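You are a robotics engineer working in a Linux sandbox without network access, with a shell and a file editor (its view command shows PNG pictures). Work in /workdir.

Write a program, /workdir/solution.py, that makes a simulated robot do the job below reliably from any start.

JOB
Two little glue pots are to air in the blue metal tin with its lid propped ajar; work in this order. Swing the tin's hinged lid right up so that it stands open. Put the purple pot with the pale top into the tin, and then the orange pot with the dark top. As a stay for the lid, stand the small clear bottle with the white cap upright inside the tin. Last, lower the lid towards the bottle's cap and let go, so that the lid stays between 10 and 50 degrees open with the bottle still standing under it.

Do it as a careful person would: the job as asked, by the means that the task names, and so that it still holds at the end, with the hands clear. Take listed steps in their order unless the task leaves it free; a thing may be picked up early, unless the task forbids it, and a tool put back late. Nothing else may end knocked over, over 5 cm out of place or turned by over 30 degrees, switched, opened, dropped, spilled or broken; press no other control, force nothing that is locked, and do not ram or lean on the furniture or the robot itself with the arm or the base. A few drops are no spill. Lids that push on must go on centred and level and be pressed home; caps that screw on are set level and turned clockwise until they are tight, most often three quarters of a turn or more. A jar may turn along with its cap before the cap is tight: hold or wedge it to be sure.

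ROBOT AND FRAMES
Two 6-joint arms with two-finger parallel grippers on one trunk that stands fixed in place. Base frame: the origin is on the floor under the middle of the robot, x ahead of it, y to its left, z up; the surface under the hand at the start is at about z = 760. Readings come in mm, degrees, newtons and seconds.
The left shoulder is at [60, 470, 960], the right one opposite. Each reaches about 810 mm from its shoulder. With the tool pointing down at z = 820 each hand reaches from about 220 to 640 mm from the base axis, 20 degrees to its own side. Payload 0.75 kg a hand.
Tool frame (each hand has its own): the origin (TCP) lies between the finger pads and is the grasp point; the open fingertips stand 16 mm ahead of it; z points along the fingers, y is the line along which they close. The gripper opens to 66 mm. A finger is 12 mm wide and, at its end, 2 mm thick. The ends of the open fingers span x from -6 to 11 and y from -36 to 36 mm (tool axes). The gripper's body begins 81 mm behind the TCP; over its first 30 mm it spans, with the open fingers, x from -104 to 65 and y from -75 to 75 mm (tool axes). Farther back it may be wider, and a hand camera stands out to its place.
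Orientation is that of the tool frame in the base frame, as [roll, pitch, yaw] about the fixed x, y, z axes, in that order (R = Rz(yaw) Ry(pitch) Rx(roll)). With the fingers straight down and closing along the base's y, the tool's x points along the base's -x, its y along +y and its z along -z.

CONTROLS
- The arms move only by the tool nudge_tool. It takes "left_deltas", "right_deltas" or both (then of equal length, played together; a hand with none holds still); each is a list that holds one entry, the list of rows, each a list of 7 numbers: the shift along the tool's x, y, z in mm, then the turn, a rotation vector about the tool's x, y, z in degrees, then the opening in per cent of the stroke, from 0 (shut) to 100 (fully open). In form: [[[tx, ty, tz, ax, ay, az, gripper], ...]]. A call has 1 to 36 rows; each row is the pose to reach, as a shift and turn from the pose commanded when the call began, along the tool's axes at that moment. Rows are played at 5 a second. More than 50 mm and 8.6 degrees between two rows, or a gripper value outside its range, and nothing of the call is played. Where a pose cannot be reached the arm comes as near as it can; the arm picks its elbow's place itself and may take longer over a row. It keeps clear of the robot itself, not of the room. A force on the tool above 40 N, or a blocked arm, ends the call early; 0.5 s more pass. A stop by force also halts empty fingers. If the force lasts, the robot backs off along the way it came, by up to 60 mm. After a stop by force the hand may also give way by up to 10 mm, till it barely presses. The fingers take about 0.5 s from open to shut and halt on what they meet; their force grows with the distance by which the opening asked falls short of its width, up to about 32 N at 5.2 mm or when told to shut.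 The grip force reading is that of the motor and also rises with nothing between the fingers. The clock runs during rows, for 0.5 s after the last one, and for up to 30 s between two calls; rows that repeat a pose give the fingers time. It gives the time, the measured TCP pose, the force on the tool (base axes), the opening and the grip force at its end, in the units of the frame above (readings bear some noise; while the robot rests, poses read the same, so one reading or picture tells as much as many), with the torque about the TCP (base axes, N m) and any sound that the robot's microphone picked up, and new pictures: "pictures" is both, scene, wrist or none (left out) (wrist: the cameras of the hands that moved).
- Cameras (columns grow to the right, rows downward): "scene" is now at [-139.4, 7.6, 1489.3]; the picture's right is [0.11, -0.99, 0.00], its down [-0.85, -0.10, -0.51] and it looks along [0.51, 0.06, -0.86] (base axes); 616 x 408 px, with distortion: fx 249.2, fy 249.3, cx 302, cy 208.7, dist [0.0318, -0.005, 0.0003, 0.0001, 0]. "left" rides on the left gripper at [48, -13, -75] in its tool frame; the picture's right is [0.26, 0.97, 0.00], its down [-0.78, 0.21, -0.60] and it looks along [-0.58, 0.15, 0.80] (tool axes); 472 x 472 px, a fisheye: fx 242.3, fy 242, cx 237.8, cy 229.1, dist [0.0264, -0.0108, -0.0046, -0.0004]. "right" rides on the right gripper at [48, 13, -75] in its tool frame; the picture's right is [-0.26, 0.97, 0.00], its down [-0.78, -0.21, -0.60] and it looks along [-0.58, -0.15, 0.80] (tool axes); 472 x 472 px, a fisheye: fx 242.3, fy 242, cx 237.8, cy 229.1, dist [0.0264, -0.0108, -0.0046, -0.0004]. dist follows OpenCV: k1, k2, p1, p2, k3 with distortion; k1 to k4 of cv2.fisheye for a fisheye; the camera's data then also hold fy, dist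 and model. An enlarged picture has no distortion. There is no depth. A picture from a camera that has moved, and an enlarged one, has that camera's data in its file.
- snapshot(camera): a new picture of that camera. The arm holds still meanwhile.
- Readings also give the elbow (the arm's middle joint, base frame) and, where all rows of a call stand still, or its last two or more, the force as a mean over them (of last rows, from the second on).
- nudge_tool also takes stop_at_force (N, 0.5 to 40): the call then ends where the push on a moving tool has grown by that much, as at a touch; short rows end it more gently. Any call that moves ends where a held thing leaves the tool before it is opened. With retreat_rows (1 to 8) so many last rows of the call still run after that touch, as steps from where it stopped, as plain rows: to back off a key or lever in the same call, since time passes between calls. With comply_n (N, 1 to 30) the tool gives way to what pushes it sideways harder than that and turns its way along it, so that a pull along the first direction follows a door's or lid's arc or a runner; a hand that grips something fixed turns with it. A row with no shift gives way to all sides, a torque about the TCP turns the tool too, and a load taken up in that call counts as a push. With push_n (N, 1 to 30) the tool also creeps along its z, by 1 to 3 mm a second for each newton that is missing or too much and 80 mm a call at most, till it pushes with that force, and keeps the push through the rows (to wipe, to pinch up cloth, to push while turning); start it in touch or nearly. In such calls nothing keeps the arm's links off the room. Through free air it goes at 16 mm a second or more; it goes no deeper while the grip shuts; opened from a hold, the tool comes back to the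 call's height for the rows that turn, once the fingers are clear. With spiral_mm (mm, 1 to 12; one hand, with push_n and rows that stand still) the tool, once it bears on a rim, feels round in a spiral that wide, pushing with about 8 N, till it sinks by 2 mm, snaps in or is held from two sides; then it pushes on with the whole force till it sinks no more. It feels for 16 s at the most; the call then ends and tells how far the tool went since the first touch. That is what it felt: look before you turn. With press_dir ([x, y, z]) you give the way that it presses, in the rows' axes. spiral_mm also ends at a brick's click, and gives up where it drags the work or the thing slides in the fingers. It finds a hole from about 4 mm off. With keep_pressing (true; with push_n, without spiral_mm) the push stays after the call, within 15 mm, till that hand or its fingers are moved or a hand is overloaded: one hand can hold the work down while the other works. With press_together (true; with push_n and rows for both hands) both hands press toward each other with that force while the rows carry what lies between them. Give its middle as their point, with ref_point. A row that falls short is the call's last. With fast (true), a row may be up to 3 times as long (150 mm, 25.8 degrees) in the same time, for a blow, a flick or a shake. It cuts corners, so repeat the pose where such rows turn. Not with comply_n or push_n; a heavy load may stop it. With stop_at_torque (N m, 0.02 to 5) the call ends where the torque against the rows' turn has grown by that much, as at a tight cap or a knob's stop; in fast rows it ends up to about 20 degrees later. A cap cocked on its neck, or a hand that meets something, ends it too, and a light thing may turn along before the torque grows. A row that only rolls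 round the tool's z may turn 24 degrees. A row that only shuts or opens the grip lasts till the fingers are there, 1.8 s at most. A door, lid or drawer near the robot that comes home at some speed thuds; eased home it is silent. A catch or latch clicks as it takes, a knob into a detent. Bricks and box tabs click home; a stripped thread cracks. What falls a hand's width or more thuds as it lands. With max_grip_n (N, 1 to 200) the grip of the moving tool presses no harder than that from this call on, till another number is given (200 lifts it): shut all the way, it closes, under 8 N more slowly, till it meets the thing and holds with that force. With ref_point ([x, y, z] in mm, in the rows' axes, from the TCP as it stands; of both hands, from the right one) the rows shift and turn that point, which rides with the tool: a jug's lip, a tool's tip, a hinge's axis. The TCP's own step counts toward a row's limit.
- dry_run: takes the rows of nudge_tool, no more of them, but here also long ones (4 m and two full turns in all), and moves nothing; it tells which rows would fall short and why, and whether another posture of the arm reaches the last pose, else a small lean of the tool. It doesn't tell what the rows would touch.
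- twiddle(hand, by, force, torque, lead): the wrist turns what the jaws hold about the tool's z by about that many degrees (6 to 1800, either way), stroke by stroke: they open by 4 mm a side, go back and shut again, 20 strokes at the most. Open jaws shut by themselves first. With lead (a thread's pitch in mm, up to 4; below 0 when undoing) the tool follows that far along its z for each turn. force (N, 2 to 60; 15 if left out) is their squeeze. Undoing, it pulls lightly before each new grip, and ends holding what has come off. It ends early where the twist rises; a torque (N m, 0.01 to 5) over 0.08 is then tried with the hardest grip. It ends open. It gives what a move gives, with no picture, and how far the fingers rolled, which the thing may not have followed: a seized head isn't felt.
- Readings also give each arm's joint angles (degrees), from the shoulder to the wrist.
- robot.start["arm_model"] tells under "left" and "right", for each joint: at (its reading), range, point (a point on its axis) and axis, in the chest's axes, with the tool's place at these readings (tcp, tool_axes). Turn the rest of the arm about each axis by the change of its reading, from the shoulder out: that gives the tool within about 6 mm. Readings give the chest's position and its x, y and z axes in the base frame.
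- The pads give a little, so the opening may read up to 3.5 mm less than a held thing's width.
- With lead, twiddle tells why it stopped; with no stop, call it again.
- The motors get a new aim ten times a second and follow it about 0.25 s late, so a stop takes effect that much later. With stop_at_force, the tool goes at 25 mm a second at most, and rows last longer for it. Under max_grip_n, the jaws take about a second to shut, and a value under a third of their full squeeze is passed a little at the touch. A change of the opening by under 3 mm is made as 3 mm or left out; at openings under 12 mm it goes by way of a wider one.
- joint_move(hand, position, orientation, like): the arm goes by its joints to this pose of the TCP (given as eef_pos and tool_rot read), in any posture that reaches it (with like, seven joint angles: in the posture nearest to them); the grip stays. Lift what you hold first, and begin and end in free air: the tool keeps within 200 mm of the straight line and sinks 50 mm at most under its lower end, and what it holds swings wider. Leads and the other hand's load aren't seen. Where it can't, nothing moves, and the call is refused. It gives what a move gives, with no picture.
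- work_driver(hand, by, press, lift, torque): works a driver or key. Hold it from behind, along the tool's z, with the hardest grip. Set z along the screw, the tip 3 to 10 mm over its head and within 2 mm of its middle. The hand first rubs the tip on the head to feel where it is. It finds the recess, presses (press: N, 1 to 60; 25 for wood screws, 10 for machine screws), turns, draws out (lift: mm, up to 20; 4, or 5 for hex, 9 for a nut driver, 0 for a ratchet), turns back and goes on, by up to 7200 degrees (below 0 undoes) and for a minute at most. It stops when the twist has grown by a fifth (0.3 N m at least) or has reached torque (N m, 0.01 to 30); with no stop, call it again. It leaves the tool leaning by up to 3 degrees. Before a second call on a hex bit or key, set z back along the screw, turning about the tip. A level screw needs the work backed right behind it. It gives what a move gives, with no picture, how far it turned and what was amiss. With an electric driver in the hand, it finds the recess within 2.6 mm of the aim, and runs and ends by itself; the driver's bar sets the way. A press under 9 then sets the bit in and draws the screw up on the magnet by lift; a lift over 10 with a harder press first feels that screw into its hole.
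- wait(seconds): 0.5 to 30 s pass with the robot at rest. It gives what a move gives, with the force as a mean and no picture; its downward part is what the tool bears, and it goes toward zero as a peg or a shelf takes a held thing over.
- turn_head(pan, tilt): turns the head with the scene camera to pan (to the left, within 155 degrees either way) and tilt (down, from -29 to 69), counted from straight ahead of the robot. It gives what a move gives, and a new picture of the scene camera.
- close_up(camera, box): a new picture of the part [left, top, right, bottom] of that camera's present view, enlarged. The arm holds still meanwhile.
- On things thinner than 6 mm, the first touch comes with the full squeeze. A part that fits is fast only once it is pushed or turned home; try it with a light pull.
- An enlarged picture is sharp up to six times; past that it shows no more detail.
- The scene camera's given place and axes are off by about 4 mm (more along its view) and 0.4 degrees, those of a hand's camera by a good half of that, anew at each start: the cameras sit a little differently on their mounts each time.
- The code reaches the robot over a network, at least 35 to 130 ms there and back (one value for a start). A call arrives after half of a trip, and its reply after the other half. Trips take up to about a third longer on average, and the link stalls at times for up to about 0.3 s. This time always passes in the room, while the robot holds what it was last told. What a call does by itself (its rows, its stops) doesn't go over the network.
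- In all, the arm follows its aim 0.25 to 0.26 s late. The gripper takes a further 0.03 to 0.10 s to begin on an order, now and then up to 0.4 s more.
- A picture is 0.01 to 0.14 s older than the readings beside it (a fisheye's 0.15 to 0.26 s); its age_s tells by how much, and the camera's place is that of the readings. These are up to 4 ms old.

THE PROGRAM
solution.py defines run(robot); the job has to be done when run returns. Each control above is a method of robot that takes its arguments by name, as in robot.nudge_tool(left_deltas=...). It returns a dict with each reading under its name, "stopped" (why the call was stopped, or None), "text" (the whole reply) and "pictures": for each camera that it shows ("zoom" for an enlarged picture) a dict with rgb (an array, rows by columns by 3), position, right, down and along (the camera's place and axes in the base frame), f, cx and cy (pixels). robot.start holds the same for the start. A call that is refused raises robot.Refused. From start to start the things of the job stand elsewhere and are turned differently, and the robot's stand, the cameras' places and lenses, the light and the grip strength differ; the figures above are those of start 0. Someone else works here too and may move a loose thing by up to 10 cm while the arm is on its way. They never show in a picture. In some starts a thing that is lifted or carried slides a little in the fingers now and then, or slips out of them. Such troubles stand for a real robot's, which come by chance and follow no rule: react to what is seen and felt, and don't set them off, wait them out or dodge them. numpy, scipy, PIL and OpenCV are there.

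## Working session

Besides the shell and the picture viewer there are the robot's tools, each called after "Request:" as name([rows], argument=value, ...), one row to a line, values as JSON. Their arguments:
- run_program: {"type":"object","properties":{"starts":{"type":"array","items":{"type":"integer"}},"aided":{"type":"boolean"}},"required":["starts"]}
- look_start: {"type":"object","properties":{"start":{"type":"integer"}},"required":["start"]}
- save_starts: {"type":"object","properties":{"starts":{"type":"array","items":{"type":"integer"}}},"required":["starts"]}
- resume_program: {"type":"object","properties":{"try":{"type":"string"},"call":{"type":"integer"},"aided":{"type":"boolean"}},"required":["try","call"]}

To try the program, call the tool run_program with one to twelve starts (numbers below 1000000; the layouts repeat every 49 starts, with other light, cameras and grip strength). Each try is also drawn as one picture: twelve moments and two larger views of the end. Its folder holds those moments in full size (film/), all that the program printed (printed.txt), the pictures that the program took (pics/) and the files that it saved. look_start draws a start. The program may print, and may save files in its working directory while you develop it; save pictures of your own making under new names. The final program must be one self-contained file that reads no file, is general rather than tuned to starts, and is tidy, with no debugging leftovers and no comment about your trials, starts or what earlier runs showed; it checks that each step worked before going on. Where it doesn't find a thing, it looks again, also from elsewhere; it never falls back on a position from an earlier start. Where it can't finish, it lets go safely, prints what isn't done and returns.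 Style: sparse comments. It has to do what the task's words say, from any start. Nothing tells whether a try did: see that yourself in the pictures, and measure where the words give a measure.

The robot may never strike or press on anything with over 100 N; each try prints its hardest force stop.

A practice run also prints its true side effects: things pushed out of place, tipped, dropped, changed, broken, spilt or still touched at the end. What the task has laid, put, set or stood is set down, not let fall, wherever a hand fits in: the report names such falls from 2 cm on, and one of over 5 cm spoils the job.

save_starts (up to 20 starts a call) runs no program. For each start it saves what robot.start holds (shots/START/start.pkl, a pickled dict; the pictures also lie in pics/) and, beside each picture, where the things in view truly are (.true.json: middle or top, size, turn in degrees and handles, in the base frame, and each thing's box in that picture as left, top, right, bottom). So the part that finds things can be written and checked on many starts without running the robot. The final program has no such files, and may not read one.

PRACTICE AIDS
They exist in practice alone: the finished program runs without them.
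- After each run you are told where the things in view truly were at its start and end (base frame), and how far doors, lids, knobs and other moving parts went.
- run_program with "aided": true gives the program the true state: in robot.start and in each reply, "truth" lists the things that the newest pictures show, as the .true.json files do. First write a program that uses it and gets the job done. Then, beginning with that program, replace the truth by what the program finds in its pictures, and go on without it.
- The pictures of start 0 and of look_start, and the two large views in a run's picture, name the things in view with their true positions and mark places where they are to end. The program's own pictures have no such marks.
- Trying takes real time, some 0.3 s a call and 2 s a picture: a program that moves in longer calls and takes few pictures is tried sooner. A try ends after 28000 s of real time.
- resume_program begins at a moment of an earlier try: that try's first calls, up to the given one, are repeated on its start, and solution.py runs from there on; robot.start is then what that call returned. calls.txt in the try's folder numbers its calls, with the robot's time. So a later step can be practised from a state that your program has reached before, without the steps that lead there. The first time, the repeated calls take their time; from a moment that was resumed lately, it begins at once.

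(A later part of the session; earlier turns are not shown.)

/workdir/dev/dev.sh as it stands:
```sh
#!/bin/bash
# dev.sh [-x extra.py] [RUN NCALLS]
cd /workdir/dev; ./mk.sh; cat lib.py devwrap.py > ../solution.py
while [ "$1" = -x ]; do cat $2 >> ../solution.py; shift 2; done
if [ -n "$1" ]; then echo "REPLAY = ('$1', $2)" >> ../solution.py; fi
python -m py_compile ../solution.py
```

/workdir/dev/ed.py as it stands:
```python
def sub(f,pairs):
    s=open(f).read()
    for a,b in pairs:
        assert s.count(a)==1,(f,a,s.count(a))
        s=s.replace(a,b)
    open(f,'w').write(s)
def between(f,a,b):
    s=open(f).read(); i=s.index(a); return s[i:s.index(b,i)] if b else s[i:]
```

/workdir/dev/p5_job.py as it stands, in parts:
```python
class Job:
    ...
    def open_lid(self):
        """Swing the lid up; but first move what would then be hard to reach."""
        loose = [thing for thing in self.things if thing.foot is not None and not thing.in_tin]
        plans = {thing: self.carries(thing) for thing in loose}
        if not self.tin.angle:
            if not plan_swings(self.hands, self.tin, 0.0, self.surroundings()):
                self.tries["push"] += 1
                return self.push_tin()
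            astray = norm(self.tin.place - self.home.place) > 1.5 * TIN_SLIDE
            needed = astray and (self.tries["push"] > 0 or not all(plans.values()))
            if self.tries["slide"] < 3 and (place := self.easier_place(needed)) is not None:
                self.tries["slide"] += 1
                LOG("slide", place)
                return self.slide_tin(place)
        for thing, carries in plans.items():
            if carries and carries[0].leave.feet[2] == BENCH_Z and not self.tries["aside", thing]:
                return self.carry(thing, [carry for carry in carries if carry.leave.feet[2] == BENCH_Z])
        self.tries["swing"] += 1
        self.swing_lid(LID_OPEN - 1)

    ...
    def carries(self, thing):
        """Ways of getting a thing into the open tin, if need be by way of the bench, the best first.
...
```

```bash
cd /workdir/dev && cat p4_plan.py
```

```text
def chain(a, b):
    """Balls (x, y, z, radius) that fill a tapering rod."""
    a, b = np.array(a, float), np.array(b, float)
    length, along, balls = norm(b[:3] - a[:3]), 0.0, [a]
    while along < length:
        along += max(balls[-1][3], 3.5)
        balls.append(a + (b - a) * min(along / length, 1))
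    return np.array(balls)


@cache
def hand_balls(side, opening):
    """Balls round the hand in the tool's frame, with room for error."""
    camera_y = 15 if side == "right" else -15
    parts = [[(56, camera_y, -82, 20), (35, camera_y, -85, 18), (-85, 0, -118, 39), (-50, 0, -115, 32)],
             chain((-13, -60, -93, 23), (-13, 60, -93, 23)), chain((19, -60, -93, 23), (19, 60, -93, 23)),
             chain((0, 0, -125, 40), (0, 0, -HAND_LENGTH, 42))]
    for sign in (-1, 1):
        tip, root = sign * (opening / 2 + 1), sign * (opening / 2 + 11.5)
        parts += [chain((-0.3, tip, 14.5, 2), (-7, root, -42, 14)), chain((6.9, tip, 14.5, 2), (12, root, -42, 14)),
                  [(20, root, -46, 15), (-14, root, -56, 16), (3, root, -68, 27)]]
    return np.concatenate(parts)


def solid(frame, low, high, rounding=0.0):
    """A box, grown sideways by rounding: its inverse frame, middle, half size and rounding."""
    low, high = np.array(low, float), np.array(high, float)
    return np.linalg.inv(frame), (low + high) / 2, (high - low) / 2, rounding


def distance_to(points, middle, half, rounding):
    q = np.abs(points - middle) - half
    flat = np.hypot(np.maximum(q[..., 0], 0), np.maximum(q[..., 1], 0)) - rounding
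    flat += np.minimum(np.maximum(q[..., 0], q[..., 1]), 0)
    return np.hypot(np.maximum(flat, 0), np.maximum(q[..., 2], 0)) + np.minimum(np.maximum(flat, q[..., 2]), 0)


def room_solids(middle, back):
    """The bench, the robot's deck, and what stands behind the work, which lies about y = middle up to x = back."""
    far = 3000
    boxes = [((-far, -far, 0), (far, far, BENCH_Z)), ((-far, -far, 0), (175, far, BENCH_Z + 85)),
             ((610, -far, 0), (far, far, BENCH_Z + 40)), ((660, -far, 0), (far, far, BENCH_Z + 130)),
             ((back, -far, 0), (far, middle - 215, BENCH_Z + 25)), ((max(back, 545), -far, 0), (far, middle - 290, far)),
             ((back, middle + 170, 0), (far, far, BENCH_Z + 80))]
    return [solid(np.eye(4), *box) for box in boxes]


def wall_solids(tin):
    walls = []
    for axis, side in grid([0, 1], [0, 1]):
        box = TIN_BOX.copy()
        box[1 - side, axis] = box[side, axis] + (2 - 4 * side)
        walls.append(solid(tin.body(), *box))
    return walls


def lid_solids(tin, angle=None):
    return [solid(tin.lid(angle), *box) for box in (LID_BOX, TAB_BOX)]


def risks(hand, poses, opening, solids, load=None, least_radius=0.0, grazing=0.0):
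    """For each pose, how near it comes to things and to the arm's limits; infinite where it will not do."""
    shape, poses = np.shape(poses)[:-1], np.reshape(poses, (-1, 6))
    joints, elbow, wrist = hand.posture(poses)
    slack, span = np.minimum(joints - JOINT_RANGE[0], JOINT_RANGE[1] - joints), norm(wrist - hand.shoulder)
    risk = np.exp(-np.maximum(slack, 0) / 6).sum(1) + (np.maximum(span - EASY_REACH, 0) / 12) ** 2
    risk[(slack < 0).any(1) | (span > REACH)] = np.inf
    for bad in hand.bad_poses:
        gap = poses - bad
        gap[:, 3] = wrap(gap[:, 3])
        risk += 2 * np.exp(-(norm(gap * POSE_SCALE / [3, 3, 3, 1, 1, 1]) / 25) ** 2)
    some = np.flatnonzero(np.isfinite(risk))
    balls = hand_balls(hand.side, round(opening))
    balls = balls if load is None else np.concatenate([balls, load])
    shares, thickness = np.transpose(FOREARM_BALLS)
    arm = wrist[some, None] + shares[:, None] * (elbow - wrist)[some, None]
    points = np.concatenate([apply(tool_frame(poses[some]), balls[:, :3]), arm], 1)
    radii = np.maximum(np.r_[balls[:, 3], thickness], least_radius)
    for into, *size in solids:
        gaps = distance_to(apply(into if into.ndim == 2 else into[some], points), *size) - radii
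        gaps, clear = np.maximum(gaps, 0), gaps.min(1) > 0
        near = (gaps / np.clip(radii / 2 + 3, 4, 12)).min(1)
        risk[some] += np.where(clear, 3 * np.exp(-near) + grazing * np.exp(-gaps.min(1) / 4), np.inf)
        some, points = some[clear], points[clear]
    return risk.reshape(shape)


def route(hand, start, goal, opening, solids, load=None):
    """Corners of a clear path from start to goal, and its toll. A load keeps its lean and stays low over the bench."""
    def risk(poses):
        return risks(hand, poses, opening, solids, load, TRAVEL_RADIUS, 40)

    path = unwound(hand.shoulder, [start, goal])
    straight = risk(polyline(path, 15))
    if straight.max() < min(max(straight[0], straight[-1]) + 0.5, 10):
        return path, norm((path[1] - path[0]) * POSE_SCALE) * (1 + 1.5 * straight.mean())
    random, rounds = np.random.default_rng(0), 0
    for attempt in range(8):
        spread = np.array([90, 90, 70, 40, 25 * (load is None), 0]) * (0.4 if rounds else 1 + attempt / 5)
        count = 250 if rounds else 700 * (1 + attempt)
        line = polyline(path, 10)
        nodes = line[random.integers(len(line), size=count)] + spread * random.random((count, 1)) * random.normal(size=(count, 6))
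        nodes = np.concatenate([path, nodes[risk(nodes) < 20]])
        near = cKDTree(nodes * POSE_SCALE).query(nodes * POSE_SCALE, min(9, len(nodes)))[1]
        pairs = np.r_[np.c_[np.repeat(near[:, 0], near.shape[1]), near.ravel()], grid(*[np.arange(len(path))] * 2)]
        a, b = np.unique(np.sort(pairs[pairs[:, 0] != pairs[:, 1]]), axis=0).T
        lengths = norm((nodes[b] - nodes[a]) * POSE_SCALE)
        counts = (lengths // 18 + 1).astype(int)
        edge = np.repeat(np.arange(len(a)), counts)
        share = (np.arange(len(edge)) - (np.cumsum(counts) - counts)[edge] + 0.5) / counts[edge]
        poses = nodes[a[edge]] + share[:, None] * (nodes[b] - nodes[a])[edge]
        exposure = np.maximum(poses[:, 2] - path[[0, -1], 2].max(), 0) / 30 + np.maximum(WORK_LOW[0] + 50 - poses[:, 0], 0) / 15
        toll = 1 + 1.5 * risk(poses) + (load is not None) * exposure
        cost = np.bincount(edge, toll) * lengths / counts + 5
        free = np.isfinite(cost)
        graph = csr_matrix((cost[free], (a[free], b[free])), shape=(len(nodes),) * 2)
        total, before = dijkstra(graph, False, len(path) - 1, return_predecessors=True)
        if np.isfinite(total[0]):
            order = [0]
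            while before[order[-1]] >= 0:
                order.append(before[order[-1]])
            path, least, rounds = nodes[order], total[0], rounds + 1
        if rounds == 3 or (attempt == 2 and not rounds):
            break
    if not rounds:
        raise Trouble(f"no clear way for the {hand.side} hand")
    return path, least


def unwound(shoulder, poses):
    """The same poses with headings that do not wind the wrist up between them."""
    poses = np.array(poses, float)
    outward = bearing(poses[..., :3] - shoulder)
    poses[..., 3] = outward + wrap(poses[..., 3] - outward)
    return poses


@dataclass
class Swing:
    """A way of moving the lid with the fingertips at the sides of its tab, about which they pivot."""
    hand: Hand
    flip: int
    tilt: float
    angles: np.ndarray = None
    leans: np.ndarray = None
    cost: float = np.inf

    def pinch(self):
        """The point of the tool that goes to the tab."""
        return TIP - [0, 0, PINCH_DEPTH]

    def angle(self, tin):
        """The lid's angle at which the hand now is."""
        point = apply(self.hand.frame(), [self.pinch()])[0]
        return float(bearing(np.array([HINGE_Y - tin.local(point[:2])[1], point[2] - HINGE_Z])))

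    def pose(self, tin, angle, lean=None, out=0.0):
        if lean is None:
            order = np.argsort(self.angles)
            lean = np.interp(angle, self.angles[order], self.leans[order])
        at = apply(tin.lid(angle), (TAB_PINCH + np.multiply.outer(out, [0, 1, 0]))[..., None, :])[..., 0, :]
        return pose_with(self.pinch(), at, tin.yaw + 90 * self.flip, self.flip * lean, self.tilt)

    def way_in(self, tin, angle, lean=None):
        """From the pose for looking at the tab to the pose for pinching it."""
        beside = self.pose(tin, angle, lean, out=10)
        return np.array([backed(beside, TAB_VIEW), backed(beside, TAB_VIEW / 2), beside, self.pose(tin, angle, lean)])

    def arc(self, tin, end, rise):
        """From where the hand is to an angle. Near the top it bears inwards: a pull would lift and drag the tin."""
        start = self.angle(tin)
        angles = np.linspace(start, end, int(abs(end - start) / 2) + 2)
        inwards = INWARDS * np.clip(np.minimum(np.abs(angles - start) / 5, (angles - 30) / 30), 0, 1)
        poses = self.pose(tin, angles, out=-inwards)
        poses[:, 2] += np.linspace(rise, 0, len(poses))
        return poses[1:]

    def edge_on(self, tin, leans):
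        """Near 1 where the hand's camera would see the lid only by its edge."""
        eyes = (tool_frame(self.way_in(tin, tin.angle, leans)[2]) @ self.hand.mount)[:, :3, 3]
        sight = apply(np.linalg.inv(tin.lid()), eyes) - TAB_PINCH
        return np.exp(-(5 * sight[:, 2] / norm(sight)) ** 2)

    def plan(self, tin, end, solids):
        """Choose the lean at each angle so that the arm stays clear and moves smoothly."""
        angles = np.linspace(tin.angle, end, int(abs(end - tin.angle) / 5) + 2)
        leans = np.arange(-84.0, 100, 4)
        angle, lean = grid(angles, leans).T
        poses, askew = self.pose(tin, angle, lean), np.abs(lean + angle - 90)
        solids = solids + wall_solids(tin)

        def plate(angle):
            return [solid(tin.lid(angle), LID_BOX[0], LID_BOX[1] - [0, 5, 0])]

        cost = risks(self.hand, poses, TAB_WIDTH, solids + plate(angle)) + (np.maximum(askew - 60, 0) / 35) ** 2
        cost = np.where(askew > 128, np.inf, cost).reshape(len(angles), -1)
        for k in (0, -1):
            ways = self.way_in(tin, angles[k], leans)
            cost[k] += 0.15 * len(angles) * risks(self.hand, ways, FULL_OPENING, solids + plate(angles[k])).max(0)
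        cost[0] += len(angles) * (1.2 if tin.angle < 60 else 0.15) * self.edge_on(tin, leans)
        joints = self.hand.posture(poses)[0].reshape(len(angles), len(leans), 6)
        total, trail = cost[0], []
        for k in range(1, len(angles)):
            swept = np.abs(joints[k][:, None] - joints[k - 1]).max(-1)
            pivot = (leans[:, None] + angles[k]) - (leans + angles[k - 1])
            options = total + (swept / 14) ** 2 + (pivot / 14) ** 2 + np.where(swept > 28, np.inf, 0)
            trail.append(options.argmin(1))
            total = options.min(1) + cost[k]
        picks = [total.argmin()]
        for back in trail[::-1]:
            picks.append(back[picks[-1]])
        cost = total.min() / len(angles) + (self.tilt / 6) ** 2 + 0.2 * (self.flip * leans[picks].mean() < 0)
        return replace(self, angles=angles, leans=leans[picks[::-1]], cost=cost)


def plan_swings(hands, tin, end, solids):
    """All the ways there are of taking the lid to an angle, the best first."""
    swings = []
    for hand in hands:
        away = np.sign(tin.local(hand.shoulder[:2])[0])
        swings += [Swing(hand, flip, tilt * away * flip).plan(tin, end, solids) for flip in (1, -1) for tilt in (0, 4, 8)]
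    return sorted((swing for swing in swings if np.isfinite(swing.cost)), key=lambda swing: swing.cost)


def plan_push(hand, tin, shift, surroundings):
    """How a fingertip best pushes the shut tin through its middle: the cost, and the way down, along and up again."""
    along = np.r_[shift / norm(shift), 0]
    depth = 1 / (np.abs(along @ tin.body()[:3, :2]) / TIN_HALF).max()
    finger, heading, lean = grid([-1, 1], np.arange(0, 360, 15), np.arange(-50, 51, 10)).T
    tips = TIP + np.outer(finger, [0, FULL_OPENING / 2, 0])
    start = pose_with(tips, [tin.x, tin.y, TIN_RIM_Z - 15] - (depth + 22) * along, heading, lean)
    end, clear = shifted(start, *(shift + 16 * along[:2])), shifted(start, *shift)
    ways = np.stack([shifted(start, z=50), start, end, clear, shifted(clear, z=50)], 1)
    costs = risks(hand, ways[:, :2], FULL_OPENING, wall_solids(tin) + lid_solids(tin), None, TRAVEL_RADIUS).max(1)
    for k in np.flatnonzero(np.isfinite(costs)):
        costs[k] = max(costs[k], risks(hand, polyline(ways[k], 12), FULL_OPENING, surroundings, None, TRAVEL_RADIUS).max())
    return costs.min(), ways[costs.argmin()]


@dataclass
class Stances:
    """Ways down to a grip on a thing, each with the thing's foot, the lean for setting it down and a cost."""
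    feet: np.ndarray
    ways: np.ndarray
    leans: np.ndarray
    costs: np.ndarray

    def __getitem__(self, index):
        return Stances(self.feet[index], self.ways[index], self.leans[index], self.costs[index])

    def leaning(self, lean):
        return self[self.leans == lean]


def stances(hand, thing, solids, feet=None, righting=0.0):
    """Ways down to a thing where it is, or at one of these feet. The hand will then turn by righting."""
    aligned = 0 < thing.tipped < 135
    headings = ([0, 180] if feet is None else [0]) if aligned else np.arange(0, 360, 15)
    feet = thing.foot[None] if feet is None else feet
    in_tin = (feet[:, 2] > BENCH_Z).all()
    opening, rise = RELEASE_OPENING if in_tin else FULL_OPENING, thing.most_slide + (76 if in_tin else 41)
    index, heading, lean = grid(np.arange(len(feet)), headings, CARRY_LEANS).T
    feet, sense = feet[index.astype(int)], np.where(aligned & (heading > 0), -1, 1)
    poses = unwound(hand.shoulder, thing.pose(feet, heading + aligned * thing.heading, lean - sense * righting))
    risk = risks(hand, poses, opening, solids)
    feet, poses, lean, risk = (part[np.isfinite(risk)] for part in (feet, poses, lean, risk))
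    awkward = (poses[:, 4] / 30) ** 2 + (hand.posture(poses)[0][:, 5] / 130) ** 2
    near, options = shifted(poses, z=8), []
    for far in [shifted(near, z=rise)] + [backed(near, rise)] * (not in_tin):
        ways = np.stack([far, (2 * far + near) / 3, (far + 2 * near) / 3, near, poses], 1)
        worst = np.maximum(risks(hand, far, opening, solids, None, TRAVEL_RADIUS), risks(hand, ways[:, 1:3], opening, solids).max(1))
        options.append((feet, ways, lean, np.maximum(risk, worst) + awkward))
    found = Stances(*map(np.concatenate, zip(*options)))
    return found[np.isfinite(found.costs)]


@dataclass
class Carry:
    hand: Hand
    take: Stances
    leave: Stances
    cost: float
    tipped: float = 0.0

    def held(self, thing):
        lying = self.tipped == 90 and thing.tipped < 135
        return replace(thing, tipped=self.tipped, heading=lying * round(thing.heading - self.take.ways[-1, 3]))


def pair_up(hand, takes, leaves):
    """For each lean, the take and the leave that go best together."""
    carries = []
    for lean in CARRY_LEANS:
        a, b = takes.leaning(lean), leaves.leaning(lean)
        total = a.costs[:, None] + b.costs + (np.subtract.outer(a.ways[:, 0, 3], b.ways[:, 0, 3]) / 100) ** 2
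        if np.isfinite(total).any():
            i, j = np.unravel_index(total.argmin(), total.shape)
            carries.append(Carry(hand, a[i], b[j], total[i, j]))
    return carries


def plan_carries(hands, thing, solids, feet):
    """Ways of standing a thing on one of these places, the best first."""
    upright = replace(thing, tipped=0.0)
    carries = [carry for hand in hands if thing.tipped < 135
               for carry in pair_up(hand, stances(hand, thing, solids, None, thing.tipped), stances(hand, upright, solids, feet))]
    return sorted(carries, key=lambda carry: carry.cost)


def plan_relays(hands, thing, tipped, solids, later_solids, bench_feet, tin_feet):
    """Ways of leaving a thing on the bench, tipped by so much, where it can be fetched from. The costs include that."""
    @cache
    def fetching(k, heading):
        stop, costs = replace(thing, foot=bench_feet[k], tipped=tipped, heading=heading), []
        for hand in hands:
            takes = stances(hand, stop, later_solids, None, min(tipped, 90))
            costs += list(takes.costs) if tipped else [carry.cost for carry in pair_up(hand, takes, leaves[hand])]
        return min(costs, default=np.inf) + 3 + norm(stop.foot - thing.foot) / 200

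    leaves, relays = {hand: stances(hand, replace(thing, tipped=0.0), later_solids, tin_feet) for hand in hands}, []
    for hand in hands:
        takes = stances(hand, thing, solids, None, max(thing.tipped - tipped, 0))
        for k, heading in product(range(len(bench_feet) * takes.costs.any()), range(0, 360, 45 if tipped == 90 else 360)):
            stops = stances(hand, replace(thing, tipped=tipped, heading=heading), later_solids, bench_feet[k, None])
            for carry in pair_up(hand, takes, stops):
                carry.tipped = tipped
                carry.cost += fetching(k, (heading + carry.held(thing).heading) % 360)
                relays.append(carry)
    return [relay for relay in relays if np.isfinite(relay.cost)]


def viewpoint(hands, target, solids):
    """The hand and pose from which a place is best seen from above."""
    back, heading, lean = grid([170, 220, 270], np.arange(0, 360, 30), [-30, -10, 10, 30]).T
    options = []
    for hand in hands:
        poses = pose_with(np.c_[np.full(len(back), 10), 0 * back, back], target, heading, lean)
        eyes = (tool_frame(poses) @ hand.mount)[:, :3, 3]
        cost = risks(hand, poses, FULL_OPENING, solids, None, 25) + norm(eyes[:, :2] - target[:2]) / 60 + back / 200
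        options.append((cost.min(), hand, poses[cost.argmin()]))
    cost, hand, pose = min(options, key=lambda option: option[0])
    return (hand, pose) if np.isfinite(cost) else (None, None)
```

```bash
cd /workdir/dev && python - <<'E'
from ed import sub
sub('p5_job.py', [("""            needed = astray and (self.tries["push"] > 0 or not all(plans.values()))
""", """            hardest = max((carries[0].cost if carries else np.inf for carries in plans.values()), default=0)
            needed = astray and (self.tries["push"] > 0 or hardest > 15)
""")])
E
./dev.sh && tail -5 ../solution.py; OMP_NUM_THREADS=1 timeout 500 python mc.py 8, 0 tin 2>&1 | tail -5
```

```text
        _real_run(_rec)
    except Exception:
        _tb.print_exc(); _tb.print_exc(file=_out)
    _out.flush()
    _pickle.dump((robot.start, _rec.log), open('log.pkl', 'wb'))
ok 8 yaw 136 <tin 494,-78> slide69 ob11^78 lid1 pT4^226 oT6^270 bT2^206 lid1  49s
```

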